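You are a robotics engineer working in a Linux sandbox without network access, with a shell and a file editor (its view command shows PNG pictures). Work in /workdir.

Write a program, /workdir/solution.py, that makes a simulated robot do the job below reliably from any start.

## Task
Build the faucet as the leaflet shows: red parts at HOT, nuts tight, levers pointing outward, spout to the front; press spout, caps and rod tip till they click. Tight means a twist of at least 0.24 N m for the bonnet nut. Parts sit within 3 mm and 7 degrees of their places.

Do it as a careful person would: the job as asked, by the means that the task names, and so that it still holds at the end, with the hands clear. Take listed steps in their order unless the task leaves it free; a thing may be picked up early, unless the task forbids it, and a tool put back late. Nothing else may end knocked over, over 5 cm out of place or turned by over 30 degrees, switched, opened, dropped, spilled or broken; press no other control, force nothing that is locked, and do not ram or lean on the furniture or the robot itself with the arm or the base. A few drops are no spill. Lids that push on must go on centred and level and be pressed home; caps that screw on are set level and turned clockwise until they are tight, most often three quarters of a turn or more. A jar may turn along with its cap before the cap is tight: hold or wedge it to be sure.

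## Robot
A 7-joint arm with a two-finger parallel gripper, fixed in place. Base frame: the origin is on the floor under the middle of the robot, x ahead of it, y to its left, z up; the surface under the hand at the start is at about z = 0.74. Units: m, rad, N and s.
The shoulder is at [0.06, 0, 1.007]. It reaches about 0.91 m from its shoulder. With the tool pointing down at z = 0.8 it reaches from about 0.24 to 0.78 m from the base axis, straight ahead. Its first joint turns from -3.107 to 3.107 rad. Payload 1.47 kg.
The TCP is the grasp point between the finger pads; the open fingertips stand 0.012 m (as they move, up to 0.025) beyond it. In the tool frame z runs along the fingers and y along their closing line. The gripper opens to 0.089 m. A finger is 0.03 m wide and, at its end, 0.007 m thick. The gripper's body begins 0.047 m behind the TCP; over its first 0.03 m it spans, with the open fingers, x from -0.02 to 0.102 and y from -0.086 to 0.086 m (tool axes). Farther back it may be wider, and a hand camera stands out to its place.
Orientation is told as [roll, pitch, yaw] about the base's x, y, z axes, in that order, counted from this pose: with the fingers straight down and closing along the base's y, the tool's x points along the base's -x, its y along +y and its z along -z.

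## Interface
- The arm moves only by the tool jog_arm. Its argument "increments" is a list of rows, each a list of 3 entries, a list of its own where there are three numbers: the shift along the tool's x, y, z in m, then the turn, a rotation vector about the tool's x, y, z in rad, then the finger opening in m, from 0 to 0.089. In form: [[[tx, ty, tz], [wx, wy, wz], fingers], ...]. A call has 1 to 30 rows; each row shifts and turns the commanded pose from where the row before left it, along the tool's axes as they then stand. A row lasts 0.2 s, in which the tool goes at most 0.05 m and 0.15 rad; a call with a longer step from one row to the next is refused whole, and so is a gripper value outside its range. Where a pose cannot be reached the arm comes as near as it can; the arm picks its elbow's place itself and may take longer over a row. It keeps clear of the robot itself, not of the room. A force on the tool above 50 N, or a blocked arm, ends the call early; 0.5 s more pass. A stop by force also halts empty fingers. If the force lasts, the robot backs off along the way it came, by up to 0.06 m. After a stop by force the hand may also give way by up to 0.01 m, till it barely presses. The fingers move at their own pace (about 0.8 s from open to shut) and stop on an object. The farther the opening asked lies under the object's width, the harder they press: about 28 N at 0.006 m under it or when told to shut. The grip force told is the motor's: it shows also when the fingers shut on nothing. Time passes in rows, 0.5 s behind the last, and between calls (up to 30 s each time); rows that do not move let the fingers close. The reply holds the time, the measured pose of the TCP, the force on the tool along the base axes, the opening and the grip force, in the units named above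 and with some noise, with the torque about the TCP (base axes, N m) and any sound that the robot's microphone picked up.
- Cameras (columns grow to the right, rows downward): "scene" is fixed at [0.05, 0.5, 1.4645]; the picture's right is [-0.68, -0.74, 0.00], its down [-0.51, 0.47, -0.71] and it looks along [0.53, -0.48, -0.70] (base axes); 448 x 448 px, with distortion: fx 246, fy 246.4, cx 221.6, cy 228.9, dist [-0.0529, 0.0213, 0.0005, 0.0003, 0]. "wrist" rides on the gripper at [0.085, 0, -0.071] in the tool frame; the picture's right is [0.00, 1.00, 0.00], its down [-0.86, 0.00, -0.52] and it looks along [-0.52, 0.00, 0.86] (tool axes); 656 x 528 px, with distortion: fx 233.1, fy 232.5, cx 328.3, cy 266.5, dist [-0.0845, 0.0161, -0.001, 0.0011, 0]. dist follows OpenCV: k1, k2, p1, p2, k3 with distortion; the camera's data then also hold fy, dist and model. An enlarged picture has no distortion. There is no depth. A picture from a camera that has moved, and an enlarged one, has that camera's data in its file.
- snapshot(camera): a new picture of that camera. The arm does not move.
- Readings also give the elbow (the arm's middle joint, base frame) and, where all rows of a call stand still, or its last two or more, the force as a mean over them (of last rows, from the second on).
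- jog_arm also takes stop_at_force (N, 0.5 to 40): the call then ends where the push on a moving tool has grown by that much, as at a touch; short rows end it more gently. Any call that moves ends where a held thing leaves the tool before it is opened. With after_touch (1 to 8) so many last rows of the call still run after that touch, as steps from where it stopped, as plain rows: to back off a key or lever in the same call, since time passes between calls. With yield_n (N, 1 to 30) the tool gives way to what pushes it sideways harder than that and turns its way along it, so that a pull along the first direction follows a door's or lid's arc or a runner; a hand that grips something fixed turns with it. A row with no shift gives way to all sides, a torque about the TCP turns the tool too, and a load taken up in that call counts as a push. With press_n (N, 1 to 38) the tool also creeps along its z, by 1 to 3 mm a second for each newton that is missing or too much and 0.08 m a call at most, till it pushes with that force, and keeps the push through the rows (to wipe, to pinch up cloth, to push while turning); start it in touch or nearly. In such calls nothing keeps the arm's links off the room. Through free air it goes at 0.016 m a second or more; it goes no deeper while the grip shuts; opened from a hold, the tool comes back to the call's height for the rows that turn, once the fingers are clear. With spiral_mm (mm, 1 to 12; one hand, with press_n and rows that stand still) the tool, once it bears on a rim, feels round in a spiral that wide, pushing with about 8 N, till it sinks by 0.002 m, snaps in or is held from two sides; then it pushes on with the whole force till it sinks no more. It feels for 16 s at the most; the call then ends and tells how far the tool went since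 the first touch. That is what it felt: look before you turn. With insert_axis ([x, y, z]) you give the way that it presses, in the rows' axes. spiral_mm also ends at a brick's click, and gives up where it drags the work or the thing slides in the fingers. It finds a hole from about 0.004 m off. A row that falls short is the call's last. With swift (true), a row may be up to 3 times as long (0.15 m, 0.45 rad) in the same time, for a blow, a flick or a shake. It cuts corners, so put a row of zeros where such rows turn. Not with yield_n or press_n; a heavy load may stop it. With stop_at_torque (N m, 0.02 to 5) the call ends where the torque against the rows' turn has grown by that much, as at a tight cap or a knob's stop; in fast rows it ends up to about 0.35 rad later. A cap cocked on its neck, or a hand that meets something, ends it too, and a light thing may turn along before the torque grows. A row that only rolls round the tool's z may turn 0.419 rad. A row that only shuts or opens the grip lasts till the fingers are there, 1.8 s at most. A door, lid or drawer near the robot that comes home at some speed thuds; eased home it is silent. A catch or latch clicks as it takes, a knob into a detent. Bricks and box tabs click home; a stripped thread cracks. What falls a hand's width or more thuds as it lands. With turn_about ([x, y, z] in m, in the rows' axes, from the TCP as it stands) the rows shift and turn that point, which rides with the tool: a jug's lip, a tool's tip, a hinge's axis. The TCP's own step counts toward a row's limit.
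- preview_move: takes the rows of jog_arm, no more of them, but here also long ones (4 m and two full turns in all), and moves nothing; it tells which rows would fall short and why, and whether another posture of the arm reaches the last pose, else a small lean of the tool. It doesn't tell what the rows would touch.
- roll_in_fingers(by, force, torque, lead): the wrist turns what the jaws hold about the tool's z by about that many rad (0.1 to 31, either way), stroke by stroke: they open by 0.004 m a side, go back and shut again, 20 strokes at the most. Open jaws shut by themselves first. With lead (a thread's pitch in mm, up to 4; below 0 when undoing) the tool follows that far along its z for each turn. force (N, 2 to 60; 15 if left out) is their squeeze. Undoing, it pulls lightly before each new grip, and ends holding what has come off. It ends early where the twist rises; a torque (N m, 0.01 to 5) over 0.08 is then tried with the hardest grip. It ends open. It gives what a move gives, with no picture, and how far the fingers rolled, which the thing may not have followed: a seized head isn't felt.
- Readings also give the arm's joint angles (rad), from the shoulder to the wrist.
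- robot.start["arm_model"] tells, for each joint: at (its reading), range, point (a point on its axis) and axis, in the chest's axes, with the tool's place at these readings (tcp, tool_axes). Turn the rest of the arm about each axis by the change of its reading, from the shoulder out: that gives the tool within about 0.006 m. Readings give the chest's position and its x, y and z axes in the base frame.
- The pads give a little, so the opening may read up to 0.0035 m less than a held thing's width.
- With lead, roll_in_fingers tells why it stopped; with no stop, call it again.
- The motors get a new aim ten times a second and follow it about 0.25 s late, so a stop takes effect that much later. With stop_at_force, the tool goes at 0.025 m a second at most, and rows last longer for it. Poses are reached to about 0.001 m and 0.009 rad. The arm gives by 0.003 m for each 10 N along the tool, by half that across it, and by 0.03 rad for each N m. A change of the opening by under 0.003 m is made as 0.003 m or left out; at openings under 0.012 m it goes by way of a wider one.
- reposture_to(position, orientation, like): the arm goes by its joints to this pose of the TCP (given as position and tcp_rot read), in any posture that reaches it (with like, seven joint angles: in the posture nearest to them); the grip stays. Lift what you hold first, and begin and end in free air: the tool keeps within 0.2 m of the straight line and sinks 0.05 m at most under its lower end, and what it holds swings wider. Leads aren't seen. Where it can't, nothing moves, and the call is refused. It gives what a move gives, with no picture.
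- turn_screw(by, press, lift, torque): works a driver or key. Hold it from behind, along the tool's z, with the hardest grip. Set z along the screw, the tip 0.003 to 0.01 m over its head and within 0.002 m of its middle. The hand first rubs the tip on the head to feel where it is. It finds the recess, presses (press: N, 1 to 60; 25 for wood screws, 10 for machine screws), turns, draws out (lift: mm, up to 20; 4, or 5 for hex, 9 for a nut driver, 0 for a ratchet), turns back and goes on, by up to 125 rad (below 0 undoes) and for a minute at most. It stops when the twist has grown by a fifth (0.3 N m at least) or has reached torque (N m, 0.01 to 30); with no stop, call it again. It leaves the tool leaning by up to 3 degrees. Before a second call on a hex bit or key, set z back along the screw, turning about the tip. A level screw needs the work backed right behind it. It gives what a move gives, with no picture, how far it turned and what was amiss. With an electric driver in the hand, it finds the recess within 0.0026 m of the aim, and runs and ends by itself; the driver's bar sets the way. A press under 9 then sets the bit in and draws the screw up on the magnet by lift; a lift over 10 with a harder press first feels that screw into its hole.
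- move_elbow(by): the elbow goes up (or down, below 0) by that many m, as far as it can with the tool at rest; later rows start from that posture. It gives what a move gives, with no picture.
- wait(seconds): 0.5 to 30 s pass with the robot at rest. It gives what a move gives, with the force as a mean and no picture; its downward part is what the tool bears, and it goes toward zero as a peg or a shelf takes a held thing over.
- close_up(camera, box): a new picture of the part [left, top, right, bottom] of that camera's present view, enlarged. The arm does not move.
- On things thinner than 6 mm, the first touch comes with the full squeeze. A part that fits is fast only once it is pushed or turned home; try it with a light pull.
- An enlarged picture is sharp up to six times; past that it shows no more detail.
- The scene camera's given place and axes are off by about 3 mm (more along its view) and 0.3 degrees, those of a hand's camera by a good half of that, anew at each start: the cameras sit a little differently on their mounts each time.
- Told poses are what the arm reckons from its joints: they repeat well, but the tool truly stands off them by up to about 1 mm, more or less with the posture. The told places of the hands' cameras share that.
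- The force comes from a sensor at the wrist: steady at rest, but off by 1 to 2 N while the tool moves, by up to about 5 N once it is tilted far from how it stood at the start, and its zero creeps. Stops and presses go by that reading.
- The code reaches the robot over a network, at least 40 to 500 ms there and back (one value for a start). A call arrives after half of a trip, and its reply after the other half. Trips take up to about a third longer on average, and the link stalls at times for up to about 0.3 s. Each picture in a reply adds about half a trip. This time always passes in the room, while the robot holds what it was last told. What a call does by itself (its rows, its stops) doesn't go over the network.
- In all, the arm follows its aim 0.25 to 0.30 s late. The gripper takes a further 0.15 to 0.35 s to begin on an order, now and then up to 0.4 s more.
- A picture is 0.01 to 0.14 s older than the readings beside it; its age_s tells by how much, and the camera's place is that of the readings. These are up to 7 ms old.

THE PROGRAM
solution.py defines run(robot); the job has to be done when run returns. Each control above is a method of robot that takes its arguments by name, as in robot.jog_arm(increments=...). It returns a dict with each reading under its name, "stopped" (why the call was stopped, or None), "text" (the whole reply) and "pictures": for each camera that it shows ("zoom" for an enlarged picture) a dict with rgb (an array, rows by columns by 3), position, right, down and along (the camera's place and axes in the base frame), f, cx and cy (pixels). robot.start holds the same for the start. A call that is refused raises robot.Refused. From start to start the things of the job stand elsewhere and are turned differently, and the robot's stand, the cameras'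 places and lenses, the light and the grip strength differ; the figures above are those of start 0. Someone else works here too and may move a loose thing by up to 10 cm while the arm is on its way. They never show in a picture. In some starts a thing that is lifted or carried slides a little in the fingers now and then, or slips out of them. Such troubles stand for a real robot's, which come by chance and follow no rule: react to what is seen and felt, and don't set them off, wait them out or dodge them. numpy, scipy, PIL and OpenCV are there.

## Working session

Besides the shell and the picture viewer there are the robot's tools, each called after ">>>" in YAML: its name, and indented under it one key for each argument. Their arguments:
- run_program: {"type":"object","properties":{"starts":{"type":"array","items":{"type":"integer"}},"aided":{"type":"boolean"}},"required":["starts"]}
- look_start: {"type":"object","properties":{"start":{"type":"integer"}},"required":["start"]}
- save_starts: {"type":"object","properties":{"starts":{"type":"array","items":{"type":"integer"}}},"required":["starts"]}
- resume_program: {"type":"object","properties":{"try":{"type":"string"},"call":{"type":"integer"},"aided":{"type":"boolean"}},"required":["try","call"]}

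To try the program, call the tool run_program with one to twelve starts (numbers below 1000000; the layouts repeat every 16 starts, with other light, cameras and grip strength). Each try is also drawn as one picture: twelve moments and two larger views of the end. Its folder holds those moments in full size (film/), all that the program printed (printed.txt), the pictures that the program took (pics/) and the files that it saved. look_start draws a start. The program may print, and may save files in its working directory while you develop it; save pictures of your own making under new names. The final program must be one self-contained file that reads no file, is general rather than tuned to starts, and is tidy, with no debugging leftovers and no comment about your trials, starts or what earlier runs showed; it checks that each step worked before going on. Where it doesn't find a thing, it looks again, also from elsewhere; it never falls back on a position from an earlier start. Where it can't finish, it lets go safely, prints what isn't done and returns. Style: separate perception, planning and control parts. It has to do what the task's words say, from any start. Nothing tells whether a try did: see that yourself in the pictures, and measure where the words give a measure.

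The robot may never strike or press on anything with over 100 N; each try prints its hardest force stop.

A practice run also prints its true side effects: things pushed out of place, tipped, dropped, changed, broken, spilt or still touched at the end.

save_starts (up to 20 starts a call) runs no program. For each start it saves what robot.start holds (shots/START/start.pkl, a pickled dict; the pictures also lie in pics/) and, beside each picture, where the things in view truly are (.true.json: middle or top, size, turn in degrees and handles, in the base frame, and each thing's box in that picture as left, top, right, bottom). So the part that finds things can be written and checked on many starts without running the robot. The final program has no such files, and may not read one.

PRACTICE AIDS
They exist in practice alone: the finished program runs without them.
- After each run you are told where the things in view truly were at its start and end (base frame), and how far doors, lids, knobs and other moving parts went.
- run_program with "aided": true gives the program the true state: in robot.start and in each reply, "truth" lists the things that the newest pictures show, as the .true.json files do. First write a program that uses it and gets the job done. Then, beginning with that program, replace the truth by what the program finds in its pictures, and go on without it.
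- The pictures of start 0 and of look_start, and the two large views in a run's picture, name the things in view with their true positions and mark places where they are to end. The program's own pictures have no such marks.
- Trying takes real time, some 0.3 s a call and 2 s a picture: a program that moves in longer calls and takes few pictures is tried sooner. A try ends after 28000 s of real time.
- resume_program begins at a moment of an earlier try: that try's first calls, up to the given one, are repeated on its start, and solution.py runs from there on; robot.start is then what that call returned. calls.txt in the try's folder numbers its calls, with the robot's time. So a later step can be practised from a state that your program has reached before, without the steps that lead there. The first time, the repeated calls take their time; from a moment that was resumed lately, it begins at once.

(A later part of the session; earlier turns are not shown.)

View /tmp/w0.png

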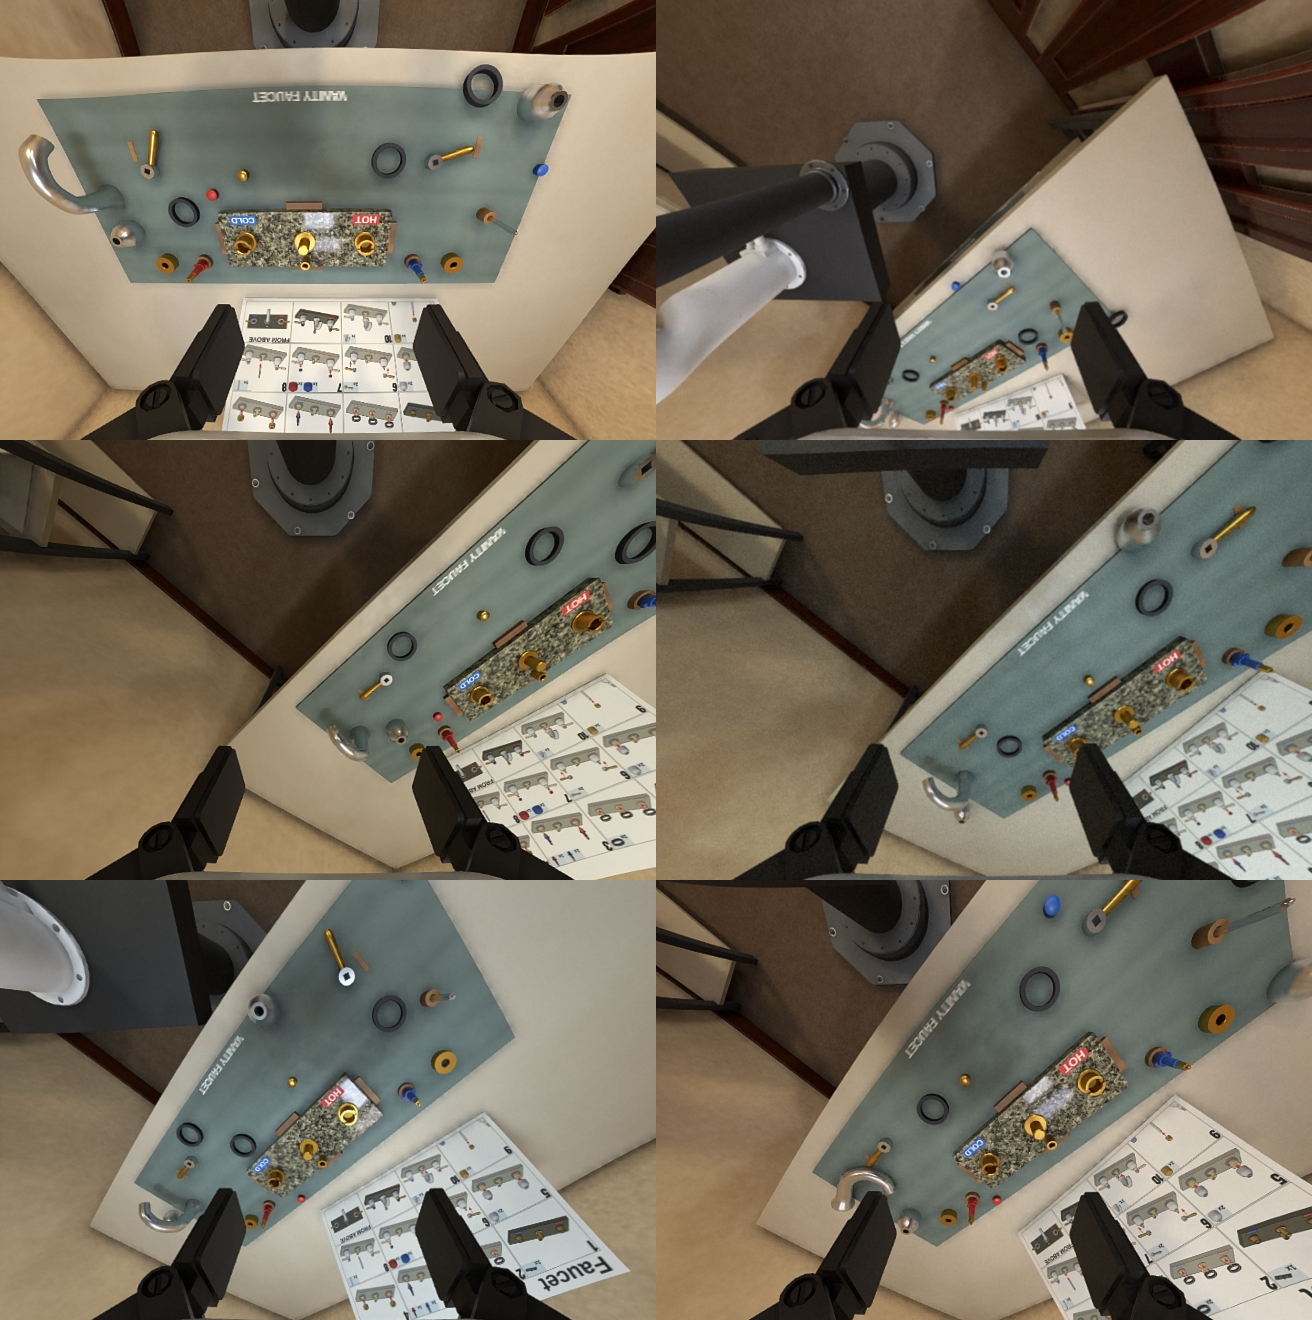

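View /tmp/w1.png

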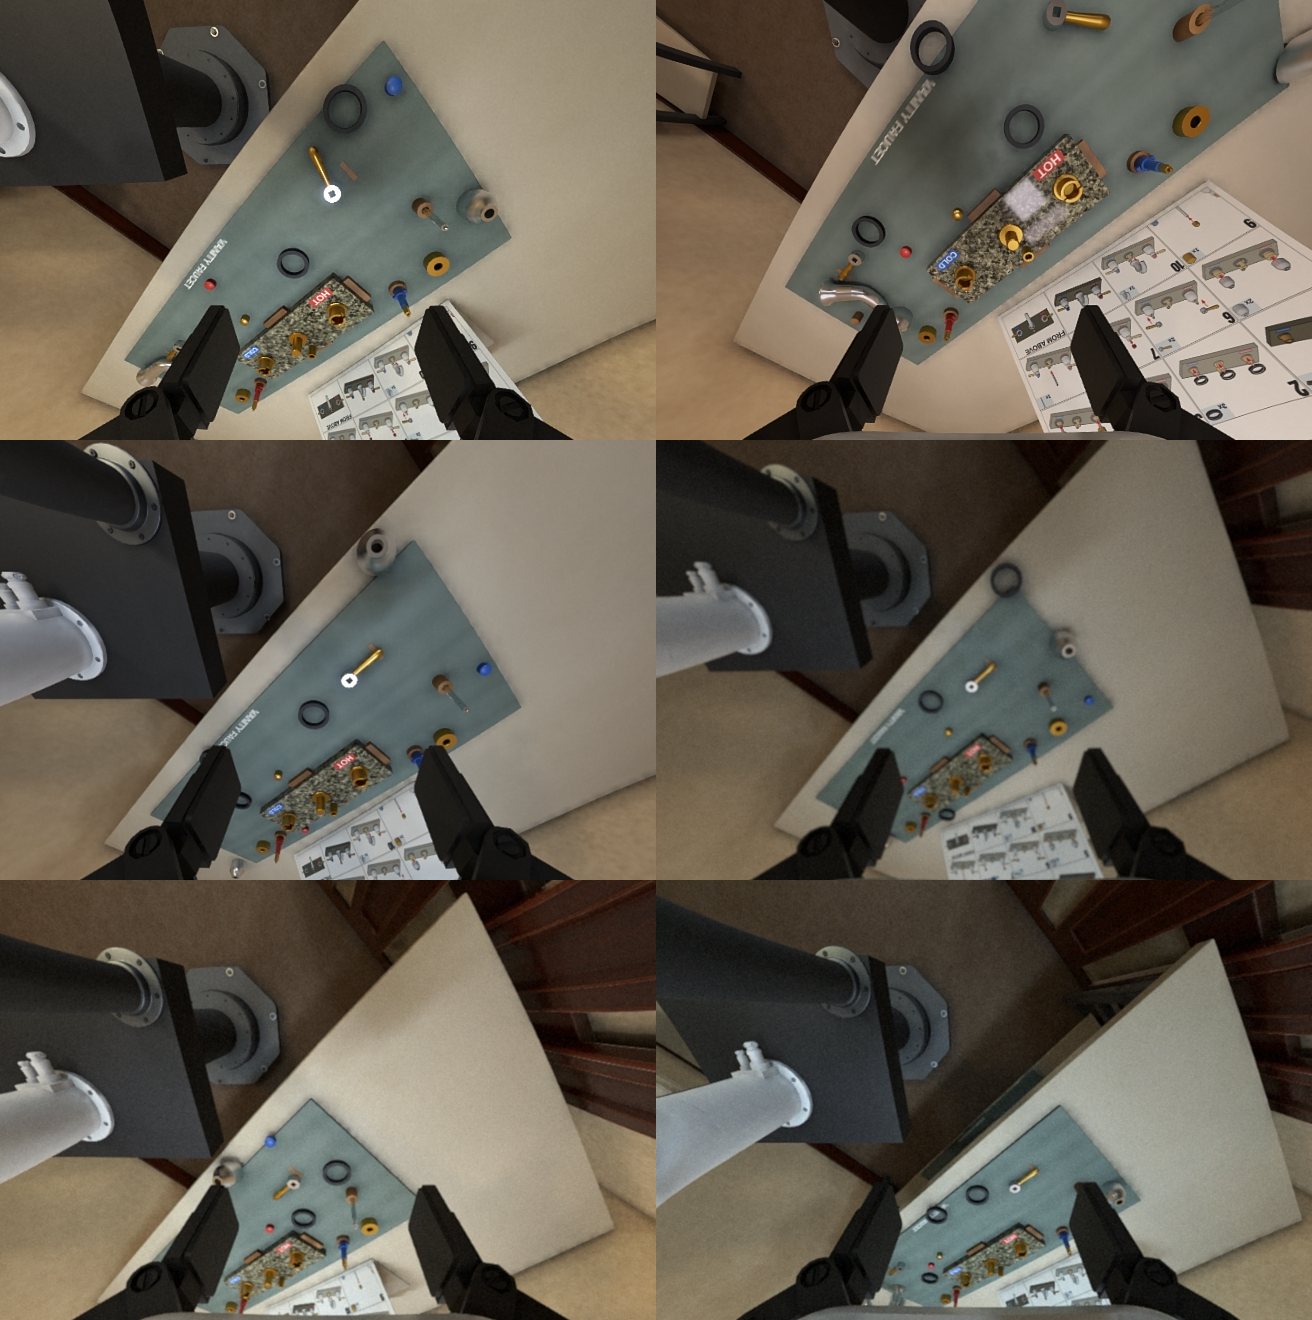

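View /tmp/w2.png

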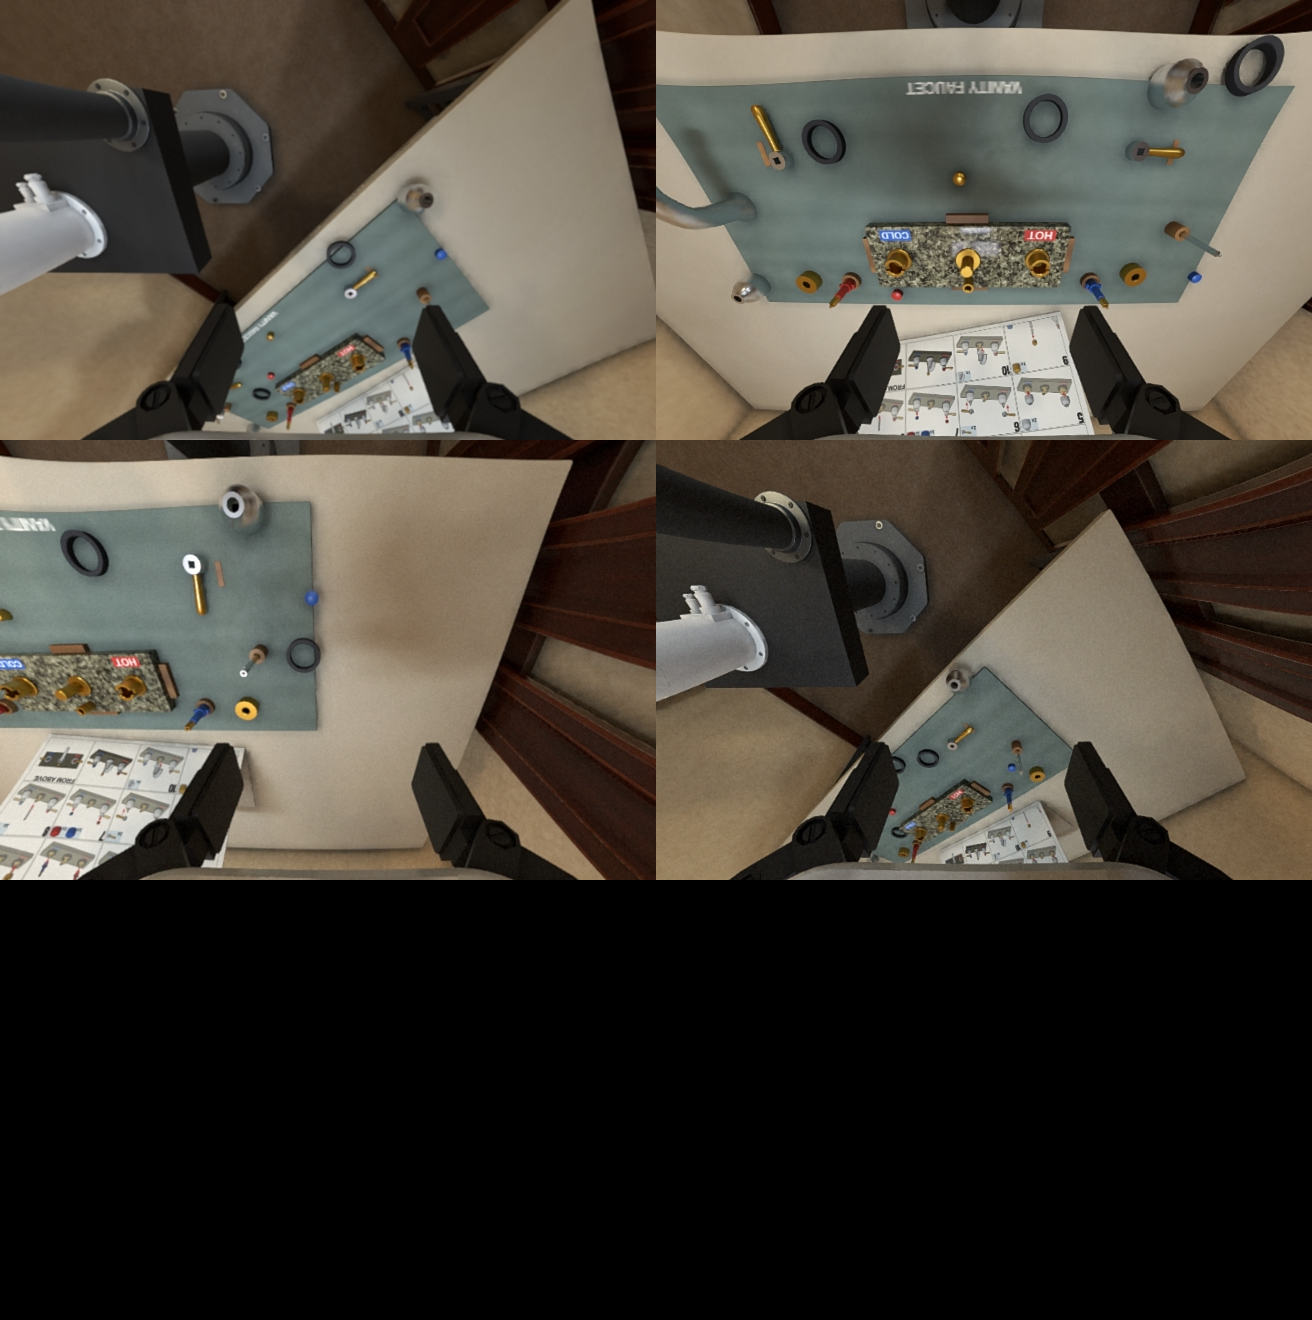

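```bash
cd /workdir; python3 -c "
import json,pickle
for s in range(8,16):
    d={}
    print('START',s)
    seen=set()
    for c in ['wrist','scene']:
        for t in json.load(open(f'shots/{s}/pics/000_{c}.true.json'))['things']:
            k=(t['name'],tuple(t['centre']))
            if k in seen: continue
            seen.add(k)
            d[k]=t
    for k in sorted(d):
        t=d[k]
        print('  ',t['name'],t['centre'],t['yaw'],t['tilt'])
for s in range(16):
    st=pickle.load(open(f'shots/{s}/start.pkl','rb'))
    print(s,st['position'],st['tcp_rot'],st['joint angles'],st['chest position'],st['pictures']['scene']['position'],st['pictures']['scene']['along'])
"
```

```text
START 8
   black base ring [0.187, 0.384, 0.754] 141.0 0
   black base ring [0.293, 0.186, 0.754] 58.0 0
   black base ring [0.414, 0.212, 0.754] 40.0 0
   blue cartridge [0.272, 0.569, 0.785] -45.0 0
   blue index cap [0.104, 0.644, 0.755] 174.0 0
   bonnet nut [0.236, 0.614, 0.758] 51.0 0
   bonnet nut [0.608, 0.234, 0.758] -45.0 0
   brass rod tip [0.329, 0.309, 0.757] 148.0 0
   chrome bell cover [-0.042, 0.462, 0.767] 34.0 13
   chrome bell cover [0.741, 0.134, 0.762] 11.0 0
   drain lift rod [0.127, 0.58, 0.794] -45.0 0
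   faucet lever [0.102, 0.456, 0.757] 135.0 0
   faucet lever [0.443, 0.132, 0.757] 126.0 3
   faucet spout [0.532, 0.066, 0.803] -45.0 2
   red cartridge [0.555, 0.287, 0.785] -45.0 0
   red index cap [0.525, 0.351, 0.755] -37.0 0
START 9
   black base ring [0.008, 0.498, 0.75] 82.0 12
   black base ring [0.231, 0.353, 0.754] 161.0 0
   black base ring [0.617, 0.352, 0.754] -135.0 0
   blue cartridge [0.343, 0.569, 0.785] -45.0 0
   blue index cap [0.226, 0.679, 0.755] 34.0 0
   bonnet nut [0.29, 0.622, 0.758] -45.0 0
   bonnet nut [0.679, 0.233, 0.758] -45.0 0
   brass rod tip [0.306, 0.384, 0.757] -47.0 0
   chrome bell cover [0.11, 0.602, 0.771] 153.0 0
   chrome bell cover [0.757, 0.136, 0.77] -148.0 24
   drain lift rod [0.198, 0.58, 0.794] -45.0 0
   faucet lever [0.173, 0.456, 0.757] 135.0 0
   faucet lever [0.513, 0.117, 0.757] -45.0 0
   faucet spout [0.627, 0.08, 0.765] 48.0 96
   red cartridge [0.626, 0.286, 0.785] -45.0 0
   red index cap [0.466, 0.251, 0.755] -92.0 0
START 10
   black base ring [0.186, 0.445, 0.754] -49.0 0
   black base ring [0.306, 0.378, 0.754] 60.0 0
   black base ring [0.445, 0.084, 0.754] 49.0 0
   blue cartridge [0.378, 0.463, 0.785] -45.0 0
   blue index cap [0.12, 0.334, 0.755] -87.0 0
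   bonnet nut [0.325, 0.516, 0.758] -45.0 0
   bonnet nut [0.714, 0.128, 0.758] -45.0 0
   brass rod tip [0.405, 0.175, 0.757] 172.0 0
   chrome bell cover [0.184, 0.248, 0.768] 85.0 17
   chrome bell cover [0.744, -0.059, 0.762] 137.0 0
   drain lift rod [0.233, 0.474, 0.794] -45.0 0
   faucet lever [0.221, 0.35, 0.757] -43.0 3
   faucet lever [0.548, 0.011, 0.757] -45.0 0
   faucet spout [0.638, -0.04, 0.803] -45.0 2
   red cartridge [0.661, 0.181, 0.785] -45.0 0
   red index cap [0.337, 0.303, 0.755] -163.0 0
START 11
   black base ring [0.289, 0.36, 0.754] 77.0 0
   black base ring [0.354, 0.263, 0.754] -46.0 0
   black base ring [0.633, 0.209, 0.754] -45.0 0
   blue cartridge [0.414, 0.569, 0.785] -45.0 0
   blue index cap [0.393, 0.648, 0.755] -147.0 0
   bonnet nut [0.361, 0.622, 0.758] -45.0 0
   bonnet nut [0.756, 0.245, 0.758] 109.0 0
   brass rod tip [0.511, 0.253, 0.757] 92.0 0
   chrome bell cover [0.276, 0.653, 0.771] -64.0 0
   chrome bell cover [0.808, 0.074, 0.762] 33.0 0
   drain lift rod [0.269, 0.58, 0.794] -45.0 0
   faucet lever [0.244, 0.456, 0.757] 135.0 0
   faucet lever [0.583, 0.117, 0.757] -45.0 0
   faucet spout [0.673, 0.066, 0.803] -45.0 2
   red cartridge [0.697, 0.286, 0.785] -45.0 0
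   red index cap [0.562, 0.223, 0.755] -94.0 0
START 12
   black base ring [0.114, 0.489, 0.754] -35.0 0
   black base ring [0.419, 0.226, 0.754] 95.0 0
   black base ring [0.562, 0.28, 0.754] -45.0 0
   blue cartridge [0.343, 0.64, 0.785] -45.0 0
   blue index cap [0.111, 0.665, 0.755] -48.0 0
   bonnet nut [0.29, 0.693, 0.758] -45.0 0
   bonnet nut [0.684, 0.294, 0.758] 58.0 0
   brass rod tip [0.317, 0.34, 0.757] 174.0 0
   chrome bell cover [0.013, 0.601, 0.768] -123.0 15
   chrome bell cover [0.799, 0.211, 0.762] 99.0 0
   drain lift rod [0.198, 0.651, 0.794] -45.0 0
   faucet lever [0.173, 0.527, 0.757] 135.0 0
   faucet lever [0.528, 0.199, 0.757] 117.0 3
   faucet spout [0.608, 0.115, 0.765] 50.0 96
   red cartridge [0.626, 0.357, 0.785] -45.0 0
   red index cap [0.469, 0.32, 0.755] -146.0 0
START 13
   black base ring [0.305, 0.337, 0.751] -22.0 13
   black base ring [0.364, 0.105, 0.754] -70.0 0
   black base ring [0.385, -0.167, 0.754] -88.0 0
   blue cartridge [0.595, 0.21, 0.785] -90.0 0
   blue index cap [0.588, 0.399, 0.755] -6.0 0
   bonnet nut [0.579, 0.278, 0.758] -157.0 0
   bonnet nut [0.595, -0.265, 0.758] -90.0 0
   brass rod tip [0.432, 0.002, 0.757] 54.0 0
   chrome bell cover [0.326, 0.245, 0.771] 70.0 0
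   chrome bell cover [0.606, -0.377, 0.771] -1.0 0
   drain lift rod [0.5, 0.32, 0.794] -90.0 0
   faucet lever [0.378, -0.234, 0.757] -171.0 2
   faucet lever [0.395, 0.25, 0.757] 90.0 0
   faucet spout [0.423, -0.33, 0.803] -90.0 2
   red cartridge [0.595, -0.19, 0.785] -90.0 0
   red index cap [0.623, -0.116, 0.755] -180.0 0
START 14
   black base ring [0.314, 0.006, 0.754] -29.0 0
   black base ring [0.416, -0.295, 0.754] -152.0 0
   black base ring [0.456, 0.284, 0.754] 105.0 0
   blue cartridge [0.545, 0.11, 0.785] -90.0 0
   blue index cap [0.376, 0.299, 0.755] 162.0 0
   bonnet nut [0.545, -0.365, 0.758] -90.0 0
   bonnet nut [0.545, 0.185, 0.758] -90.0 0
   brass rod tip [0.385, -0.166, 0.757] -5.0 0
   chrome bell cover [0.281, 0.224, 0.771] -69.0 0
   chrome bell cover [0.49, -0.421, 0.771] 100.0 0
   drain lift rod [0.45, 0.22, 0.794] -90.0 0
   faucet lever [0.345, -0.33, 0.757] -90.0 0
   faucet lever [0.357, 0.149, 0.757] -6.0 2
   faucet spout [0.373, -0.43, 0.803] -90.0 2
   red cartridge [0.545, -0.29, 0.785] -90.0 0
START 15
   black base ring [0.344, 0.342, 0.754] 61.0 0
   black base ring [0.368, 0.258, 0.754] -153.0 0
   black base ring [0.667, 0.206, 0.754] 46.0 0
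   blue cartridge [0.449, 0.534, 0.785] -45.0 0
   blue index cap [0.373, 0.539, 0.755] 69.0 0
   bonnet nut [0.393, 0.601, 0.758] 9.0 0
   bonnet nut [0.785, 0.198, 0.758] -45.0 0
   brass rod tip [0.47, 0.207, 0.757] 50.0 0
   chrome bell cover [0.142, 0.425, 0.767] 65.0 14
   chrome bell cover [0.863, 0.065, 0.762] 37.0 0
   drain lift rod [0.304, 0.545, 0.794] -45.0 0
   faucet lever [0.279, 0.421, 0.757] 135.0 0
   faucet lever [0.619, 0.081, 0.757] -45.0 0
   faucet spout [0.709, 0.031, 0.803] -45.0 2
   red cartridge [0.732, 0.251, 0.785] -45.0 0
   red index cap [0.555, 0.21, 0.755] 28.0 0
0 [0.4602, 0.0507, 1.0635] [0.0, 0.0, -0.002] [1.56, -0.714, -1.03, 1.991, -0.597, 1.569, -2.478] [-0.0, -0.0, 1.0071] [0.05   0.5    1.4645] [ 0.5254 -0.4846 -0.6994]
1 [-0.1, 0.4562, 1.0849] [-0.002, 0.002, -0.004] [1.888, 0.019, 0.019, 1.681, 0.002, 1.442, -1.23] [0.0001, 0.0002, 1.007] [0.05   0.65   1.4646] [ 0.0287 -0.4936 -0.8692]
2 [0.4358, 0.0614, 1.0886] [0.004, -0.002, 0.002] [1.478, -0.698, -0.911, 1.99, -0.531, 1.616, -2.471] [-0.0001, -0.0, 1.0068] [0.4    0.65   1.4646] [ 0.1244 -0.497  -0.8588]
3 [0.3794, 0.1396, 1.0448] [0.0, 0.0, 0.002] [1.286, -0.604, -0.668, 2.229, -0.363, 1.419, -2.374] [-0.0003, 0.0001, 1.007] [0.05   0.65   1.3045] [ 0.3938 -0.5688 -0.7221]
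4 [0.2313, 0.4319, 1.0857] [0.0, 0.0, 0.002] [1.19, -0.047, 0.002, 1.754, 0.0, 1.435, -1.95] [-0.0001, 0.0001, 1.0072] [0.4    0.65   1.4645] [-0.1138 -0.3819 -0.9172]
5 [0.4073, 0.3456, 1.042] [0.0, 0.0, 0.0] [0.756, 0.035, 0.028, 1.785, -0.002, 1.321, -2.358] [0.0002, -0.0001, 1.007] [0.4    0.65   1.4645] [-0.0478 -0.3672 -0.9289]
6 [0.1861, 0.449, 1.0078] [-0.002, -0.004, 0.004] [1.286, -0.033, 0.012, 1.962, -0.003, 1.215, -1.845] [0.0002, 0.0001, 1.0069] [0.4    0.5    1.3045] [-0.2978 -0.0902 -0.9504]
7 [0.4283, 0.3187, 1.0249] [0.0, 0.0, 0.0] [0.679, 0.03, 0.035, 1.84, 0.0, 1.272, -2.428] [-0.0001, -0.0002, 1.007] [0.05   0.5    1.3045] [ 0.5927 -0.0806 -0.8014]
8 [0.06, 0.4072, 1.0059] [0.0, 0.0, -0.001] [1.532, -0.23, 0.035, 2.173, 0.009, 1.201, -1.578] [0.0, 0.0, 1.0069] [0.22   0.65   1.3045] [-0.0575 -0.4324 -0.8998]
9 [0.0792, 0.465, 1.0963] [0.0, 0.0, 0.0] [1.513, -0.04, 0.016, 1.716, 0.0, 1.466, -1.613] [0.0001, 0.0001, 1.0069] [0.4    0.65   1.4646] [-0.1663 -0.3789 -0.9104]
10 [0.0142, 0.4262, 1.0165] [0.0, 0.0, 0.002] [1.676, -0.164, 0.002, 2.073, 0.0, 1.23, -1.464] [-0.0001, 0.0001, 1.007] [0.4    0.5    1.4646] [-0.2775 -0.2951 -0.9143]
11 [0.0226, 0.3758, 1.0582] [0.0, 0.0, 0.0] [1.644, -0.344, 0.023, 2.124, 0.007, 1.361, -1.478] [0.0001, 0.0001, 1.0072] [0.05   0.65   1.4645] [ 0.3121 -0.5067 -0.8037]
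12 [0.0078, 0.4677, 1.0381] [0.0, 0.0, 0.0] [1.677, -0.03, 0.003, 1.869, 0.0, 1.302, -1.461] [-0.0001, 0.0001, 1.007] [0.22   0.5    1.4645] [-0.0638 -0.0827 -0.9945]
13 [0.4613, 0.0338, 0.998] [-0.002, 0.002, 0.0] [1.545, -0.799, -1.117, 2.152, -0.707, 1.45, -2.456] [-0.0001, 0.0001, 1.007] [ 0.22   -0.5     1.3045] [ 0.3647  0.7067 -0.6063]
14 [0.427, 0.3206, 1.0155] [0.0, 0.0, 0.0] [0.679, 0.033, 0.038, 1.862, -0.002, 1.246, -2.423] [-0.0001, -0.0001, 1.007] [ 0.22   -0.5     1.4645] [ 0.4708  0.3949 -0.7889]
15 [0.0471, 0.47, 1.0796] [0.0, 0.0, 0.0] [1.592, -0.03, 0.007, 1.752, 0.0, 1.419, -1.543] [0.0, 0.0, 1.007] [0.22   0.65   1.4645] [ 0.0139 -0.5524 -0.8334]
```

```bash
mkdir -p /workdir/dev; cd /workdir; cat > dev/base.py <<'EOF'
import numpy as np, cv2, pickle, json
from scipy.spatial.transform import Rotation as Rot
R0=np.diag([-1.,1,-1])
def rmat(rpy): return Rot.from_euler('xyz',rpy).as_matrix()@R0
def down(yaw,pitch=0): return Rot.from_euler('z',yaw).as_matrix()@Rot.from_euler('y',pitch).as_matrix()@R0
class Arm:
    def __init__(s,robot):
        s.r=robot; s.last=robot.start; s.g=0.089
        s.p=np.array(s.last['position']); s.R=rmat(s.last['tcp_rot'])
    def upd(s,o):
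        s.last=o; s.p=np.array(o['position']); s.R=rmat(o['tcp_rot']); return o
    def rows(s,p,R,g,step=0.045,rstep=0.14):
        p=np.array(p,float)
        rv=Rot.from_matrix(s.R.T@R).as_rotvec()
        n=max(1,int(np.ceil(np.linalg.norm(p-s.p)/step)),int(np.ceil(np.linalg.norm(rv)/rstep)))
        out=[];Rc=s.R.copy()
        for i in range(n):
            out.append([list(map(float,Rc.T@(p-s.p)/n)),list(map(float,rv/n)),float(g)])
            Rc=Rc@Rot.from_rotvec(rv/n).as_matrix()
        return out
    def go(s,p,R=None,g=None,step=0.045,**k):
        if R is None: R=s.R
        if g is not None: s.g=g
        rows=s.rows(p,R,s.g,step)
        for i in range(0,len(rows),30):
            o=s.upd(s.r.jog_arm(increments=rows[i:i+30],**k))
        return o
def project(pic,P):
    d=np.array(P)-pic['position']
    x,y,z=d@pic['right'],d@pic['down'],d@pic['along']
    x,y=x/z,y/z
    if 'dist' in pic:
        k1,k2,p1,p2,k3=pic['dist']; r2=x*x+y*y; c=1+k1*r2+k2*r2*r2
        x,y=x*c+2*p1*x*y+p2*(r2+2*x*x),y*c+p1*(r2+2*y*y)+2*p2*x*y
    return np.array([pic['cx']+pic['f']*x,pic['cy']+pic.get('fy',pic['f'])*y]).T
EOF
cat dev/base.py > solution.py; cat >> solution.py <<'EOF'
def run(robot):
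    a=Arm(robot)
    print(robot.start.get('truth'))
    o=a.go([0.62,0.0,1.0],down(0,-0.35))
    print(o['text'],o.keys(),o['pictures'].keys())
    o=robot.snapshot(camera='wrist')
    for box in [[200,100,460,310],[180,60,340,190],[320,60,480,190],[180,170,340,300],[320,170,480,300]]:
        o=robot.close_up(camera='wrist',box=box)
        print(o['text'],{k:(v if k!='rgb' else v.shape) for k,v in o['pictures']['zoom'].items()})
EOF
```

```text
(no output)
```

>>> run_program:
  starts: [0]
  aided: true

```text
start 0: the program ran to its end; ended at 2 s after 7 calls; force stops 0; side effects: none; picture: runs/002_start0/film.png
truly, at the start (base frame, m): red cartridge middle [0.595, -0.19, 0.785], turned -90.0 degrees; chrome bell cover middle [0.53, -0.315, 0.771], turned -95.0 degrees; faucet lever middle [0.401, -0.224, 0.757], turned 155.0 degrees; blue cartridge middle [0.595, 0.21, 0.785], turned -90.0 degrees; chrome bell cover middle [0.334, 0.345, 0.771], turned 55.0 degrees; faucet lever middle [0.408, 0.234, 0.757], turned 110.0 degrees; black base ring middle [0.317, 0.262, 0.753], turned -45.0 degrees; black base ring middle [0.417, 0.142, 0.754], turned -137.0 degrees; black base ring middle [0.495, -0.2, 0.754], turned -90.0 degrees; drain lift rod middle [0.5, 0.32, 0.794], turned -90.0 degrees; bonnet nut middle [0.595, -0.265, 0.758], turned -90.0 degrees; red index cap middle [0.466, -0.141, 0.755], turned 157.0 degrees; bonnet nut middle [0.595, 0.285, 0.758], turned -90.0 degrees; blue index cap middle [0.423, 0.393, 0.755], turned -32.0 degrees; faucet spout middle [0.423, -0.33, 0.803], turned -90.0 degrees; brass rod tip middle [0.436, -0.083, 0.757], turned 25.0 degrees
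truly, at the end (base frame, m): red cartridge middle [0.595, -0.19, 0.785], turned -90.0 degrees; chrome bell cover middle [0.53, -0.315, 0.771], turned -95.0 degrees; faucet lever middle [0.401, -0.224, 0.757], turned 155.0 degrees; blue cartridge middle [0.595, 0.21, 0.785], turned -90.0 degrees; chrome bell cover middle [0.334, 0.345, 0.771], turned 55.0 degrees; faucet lever middle [0.408, 0.234, 0.757], turned 110.0 degrees; black base ring middle [0.317, 0.262, 0.753], turned -45.0 degrees; black base ring middle [0.417, 0.142, 0.754], turned -137.0 degrees; black base ring middle [0.495, -0.2, 0.754], turned -90.0 degrees; drain lift rod middle [0.5, 0.32, 0.794], turned -90.0 degrees; bonnet nut middle [0.595, -0.265, 0.758], turned -90.0 degrees; bonnet nut middle [0.595, 0.285, 0.758], turned -90.0 degrees; blue index cap middle [0.423, 0.393, 0.755], turned -32.0 degrees; faucet spout middle [0.423, -0.33, 0.803], turned -90.0 degrees; faucet leaflet middle [0.787, 0.075, 0.873], turned -90.0 degrees; faucet deck middle [0.545, 0.01, 0.777], turned -90.0 degrees
aw': -90.0, 'tilt': 2, 'foot_top_z': [0.746, 0.859]}, {'name': 'brass rod tip', 'centre': [0.436, -0.083, 0.757], 'size': [0.016, 0.016, 0.016], 'yaw': 25.0, 'tilt': 0, 'foot_top_z': [0.749, 0.765]}]
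time: 1.6
position: [0.6201, -0.0009, 0.9998]
tcp_rot: [0.002, -0.347, -0.003]
contact_force: [0.0, -0.4, 0.1]
torque: [0.04, -0.02, 0.01]
grip_width: 0.0888
finger_force: 0.0
joint angles: [1.785, -0.714, -1.487, 1.944, -0.932, 1.049, -2.539]
elbow: [0.1511, -0.1729, 1.231]
joints allow a turn about the tool's z of: [6.109, -0.524]
chest position: [-0.0, -0.0001, 1.0071]
chest axes: [[1.0, 0.0, 0.0], [0.0, 1.0, 0.0001], [0.0, -0.0001, 1.0]] dict_keys(['stopped', 'text', 'time', 'position', 'tcp_rot', 'contact_force', 'torque', 'grip_width', 'finger_force', 'joint angles', 'elbow', "joints allow a turn about the tool's z of", 'chest position', 'chest axes', 'truth', 'pictures']) dict_keys([])
2.36 times; it has an f, cx and cy of its own {'position': array([5.1570e-01, 8.0000e-04, 1.0368e+00]), 'right': array([0.0014, 1.    , 0.0015]), 'down': array([ 0.6279, -0.002 ,  0.7783]), 'along': array([ 7.783e-01, -2.000e-04, -6.279e-01]), 'f': 550.5, 'cx': 324.7, 'cy': 420.8, 'age_s': 0.109, 'rgb': (527, 656, 3)}
3.53 times; it has an f, cx and cy of its own {'position': array([5.1570e-01, 8.0000e-04, 1.0369e+00]), 'right': array([0.0015, 1.    , 0.0015]), 'down': array([ 0.6274, -0.0021,  0.7787]), 'along': array([ 7.787e-01, -2.000e-04, -6.274e-01]), 'f': 823.5, 'cx': 594.2, 'cy': 800.5, 'age_s': 0.132, 'rgb': (527, 656, 3)}
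3.55 times; it has an f, cx and cy of its own {'position': array([5.1570e-01, 7.0000e-04, 1.0369e+00]), 'right': array([0.0016, 1.    , 0.0015]), 'down': array([ 0.6272, -0.0021,  0.7789]), 'along': array([ 7.789e-01, -3.000e-04, -6.272e-01]), 'f': 827.6, 'cx': 50.4, 'cy': 801.9, 'age_s': 0.122, 'rgb': (527, 656, 3)}
3.87 times; it has an f, cx and cy of its own {'position': array([5.1570e-01, 7.0000e-04, 1.0368e+00]), 'right': array([0.0016, 1.    , 0.0015]), 'down': array([ 0.6272, -0.0021,  0.7789]), 'along': array([ 7.789e-01, -4.000e-04, -6.272e-01]), 'f': 901.0, 'cx': 606.5, 'cy': 392.0, 'age_s': 0.135, 'rgb': (527, 656, 3)}
3.87 times; it has an f, cx and cy of its own {'position': array([5.1570e-01, 7.0000e-04, 1.0368e+00]), 'right': array([0.0016, 1.    , 0.0015]), 'down': array([ 0.6271, -0.0021,  0.779 ]), 'along': array([ 7.790e-01, -4.000e-04, -6.271e-01]), 'f': 902.8, 'cx': 36.7, 'cy': 392.1, 'age_s': 0.125, 'rgb': (527, 656, 3)}
```

```bash
cd /workdir; ls -R runs/002_start0 | head -40; cat runs/002_start0/calls.txt
```

```text
runs/002_start0:
calls.txt
film
film.png
pics
printed.txt
solution.py

runs/002_start0/film:
00_0s.png
01_0s.png
02_0s.png
03_0s.png
04_0s.png
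05_0s.png
06_2s.png
07_2s.png
08_2s.png
09_2s.png
10_2s.png
11_2s.png

runs/002_start0/pics:
000_scene.json
000_scene.png
000_wrist.json
000_wrist.png
002_wrist.json
002_wrist.png
003_zoom.json
003_zoom.png
004_zoom.json
004_zoom.png
005_zoom.json
005_zoom.png
006_zoom.json
006_zoom.png
007_zoom.json
007_zoom.png
1 1.6 s jog_arm
2 1.6 s snapshot
3 1.7 s close_up
4 1.8 s close_up
5 1.9 s close_up
6 1.9 s close_up
7 2.0 s close_up
```

View /workdir/runs/002_start0/film.png

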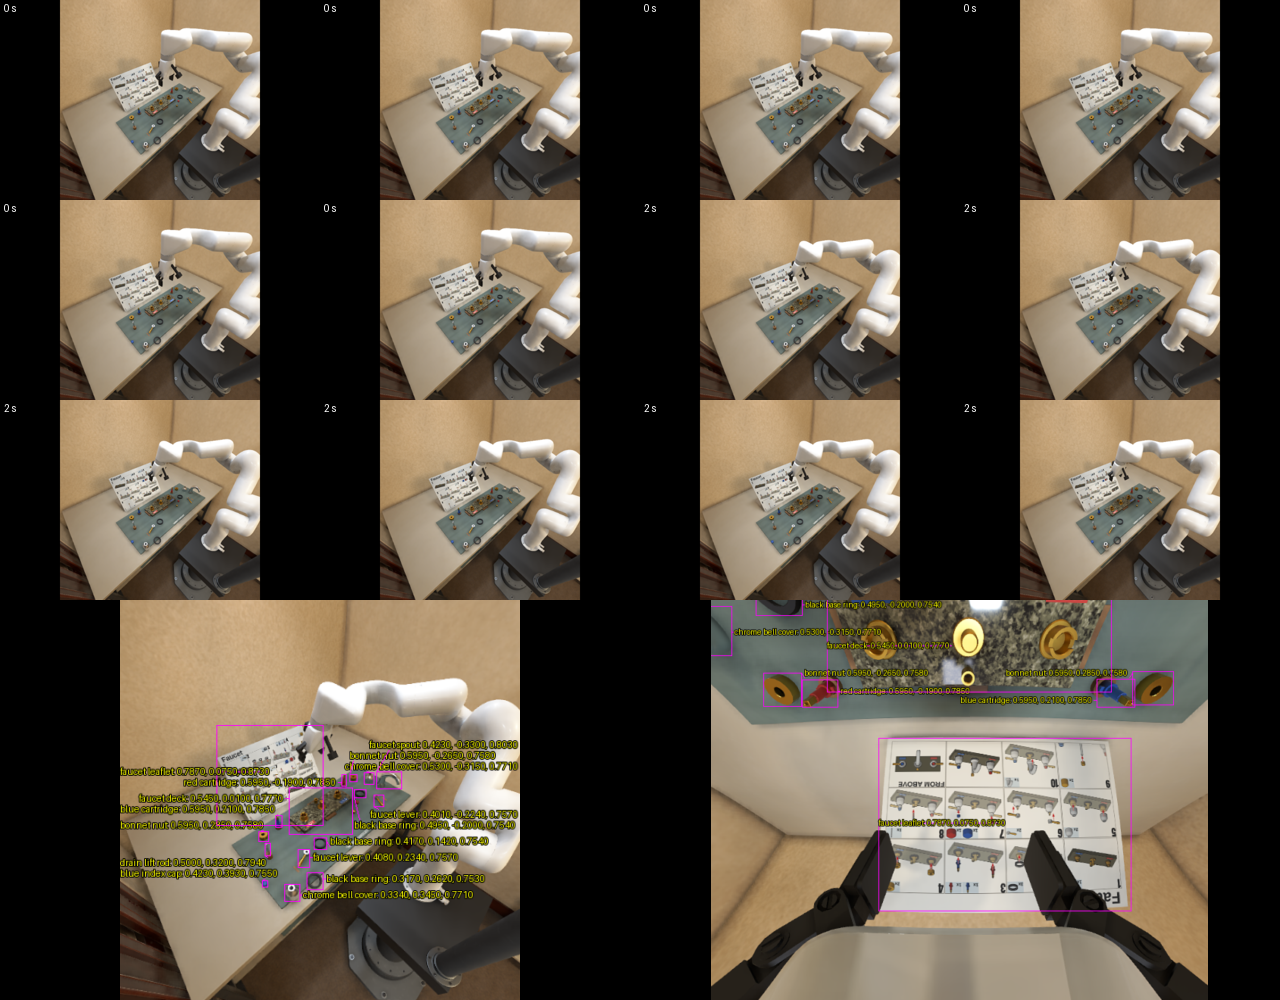

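```bash
cd /workdir; cat dev/base.py > solution.py; cat >> solution.py <<'EOF'
def run(robot):
    a=Arm(robot)
    o=a.go([0.66,0.075,1.02],down(0,-0.8))
    print(o['text'])
    o=robot.snapshot(camera='wrist')
    print([t for t in o['truth'] if 'leaf' in t['name'] or 'deck' in t['name']])
    pic=o['pictures']['wrist']
    c=np.array([0.787,0.075,0.873]); up=np.array([np.sin(0.5),0,np.cos(0.5)])
    for dv in [0.08,0,-0.08]:
        for dy in [0.15,0.05,-0.05,-0.15]:
            u=project(pic,c+up*dv+[0,dy,0])
            robot.close_up(camera='wrist',box=[int(u[0]-62),int(u[1]-50),int(u[0]+62),int(u[1]+50)])
EOF
```

```text
(no output)
```

>>> run_program:
  starts: [0]
  aided: true

```text
start 0: the program ran to its end; ended at 3 s after 14 calls; force stops 0; side effects: none; picture: runs/003_start0/film.png
truly, at the start (base frame, m): red cartridge middle [0.595, -0.19, 0.785], turned -90.0 degrees; chrome bell cover middle [0.53, -0.315, 0.771], turned -95.0 degrees; faucet lever middle [0.401, -0.224, 0.757], turned 155.0 degrees; blue cartridge middle [0.595, 0.21, 0.785], turned -90.0 degrees; chrome bell cover middle [0.334, 0.345, 0.771], turned 55.0 degrees; faucet lever middle [0.408, 0.234, 0.757], turned 110.0 degrees; black base ring middle [0.317, 0.262, 0.753], turned -45.0 degrees; black base ring middle [0.417, 0.142, 0.754], turned -137.0 degrees; black base ring middle [0.495, -0.2, 0.754], turned -90.0 degrees; drain lift rod middle [0.5, 0.32, 0.794], turned -90.0 degrees; bonnet nut middle [0.595, -0.265, 0.758], turned -90.0 degrees; red index cap middle [0.466, -0.141, 0.755], turned 157.0 degrees; bonnet nut middle [0.595, 0.285, 0.758], turned -90.0 degrees; blue index cap middle [0.423, 0.393, 0.755], turned -32.0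 degrees; faucet spout middle [0.423, -0.33, 0.803], turned -90.0 degrees; brass rod tip middle [0.436, -0.083, 0.757], turned 25.0 degrees
truly, at the end (base frame, m): red cartridge middle [0.595, -0.19, 0.785], turned -90.0 degrees; chrome bell cover middle [0.53, -0.315, 0.771], turned -95.0 degrees; faucet lever middle [0.401, -0.224, 0.757], turned 155.0 degrees; blue cartridge middle [0.595, 0.21, 0.785], turned -90.0 degrees; chrome bell cover middle [0.334, 0.345, 0.771], turned 55.0 degrees; faucet lever middle [0.408, 0.234, 0.757], turned 110.0 degrees; black base ring middle [0.317, 0.262, 0.753], turned -45.0 degrees; black base ring middle [0.417, 0.142, 0.754], turned -137.0 degrees; black base ring middle [0.495, -0.2, 0.754], turned -90.0 degrees; drain lift rod middle [0.5, 0.32, 0.794], turned -90.0 degrees; bonnet nut middle [0.595, -0.265, 0.758], turned -90.0 degrees; bonnet nut middle [0.595, 0.285, 0.758], turned -90.0 degrees; blue index cap middle [0.423, 0.393, 0.755], turned -32.0 degrees; faucet spout middle [0.423, -0.33, 0.803], turned -90.0 degrees; faucet leaflet middle [0.787, 0.075, 0.873], turned -90.0 degrees; faucet deck middle [0.545, 0.01, 0.777], turned -90.0 degrees
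time: 1.8
position: [0.6596, 0.0755, 1.0198]
tcp_rot: [0.0, -0.799, 0.005]
contact_force: [-0.5, 0.5, 0.0]
torque: [-0.01, -0.09, -0.04]
grip_width: 0.0888
finger_force: 0.0
joint angles: [1.834, -0.508, -1.59, 2.098, -1.374, 0.52, -2.032]
elbow: [0.1481, -0.1249, 1.263]
joints allow a turn about the tool's z of: [5.411, -1.047]
chest position: [-0.0001, -0.0, 1.0071]
chest axes: [[1.0, 0.0, 0.0001], [0.0, 1.0, 0.0], [-0.0001, 0.0, 1.0]]
[{'name': 'faucet leaflet', 'centre': [0.787, 0.075, 0.873], 'size': [0.42, 0.193, 0.265], 'yaw': -90.0, 'tilt': 0, 'foot_top_z': [0.74, 1.005]}, {'name': 'faucet deck', 'centre': [0.545, 0.01, 0.777], 'size': [0.29, 0.104, 0.056], 'yaw': -90.0, 'tilt': 0, 'foot_top_z': [0.749, 0.805]}]
```

```bash
cd /workdir; cat > dev/mont.py <<'EOF'
import sys,glob
from PIL import Image, ImageDraw
# usage: mont.py out cols scale rot files...
out=sys.argv[1]; cols=int(sys.argv[2]); sc=float(sys.argv[3]); rot=int(sys.argv[4]); fs=sys.argv[5:]
ims=[Image.open(f).convert('RGB').rotate(rot,expand=True) for f in fs]
w=int(max(i.width for i in ims)*sc); h=int(max(i.height for i in ims)*sc)
W=Image.new('RGB',(w*cols,h*((len(ims)+cols-1)//cols)))
for k,(i,f) in enumerate(zip(ims,fs)):
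    i=i.resize((int(i.width*sc),int(i.height*sc)),Image.LANCZOS)
    ImageDraw.Draw(i).text((2,2),f.split('/')[-1][:-4],fill=(255,255,0))
    W.paste(i,((k%cols)*w,(k//cols)*h))
W.save(out)
EOF
d=$(ls -d runs/* | tail -1); python3 dev/mont.py /tmp/a.png 3 0.8 180 $(ls $d/pics/*zoom.png | head -6);  python3 dev/mont.py /tmp/b.png 3 0.8 180 $(ls $d/pics/*zoom.png | tail -6)
```

```text
(no output)
```

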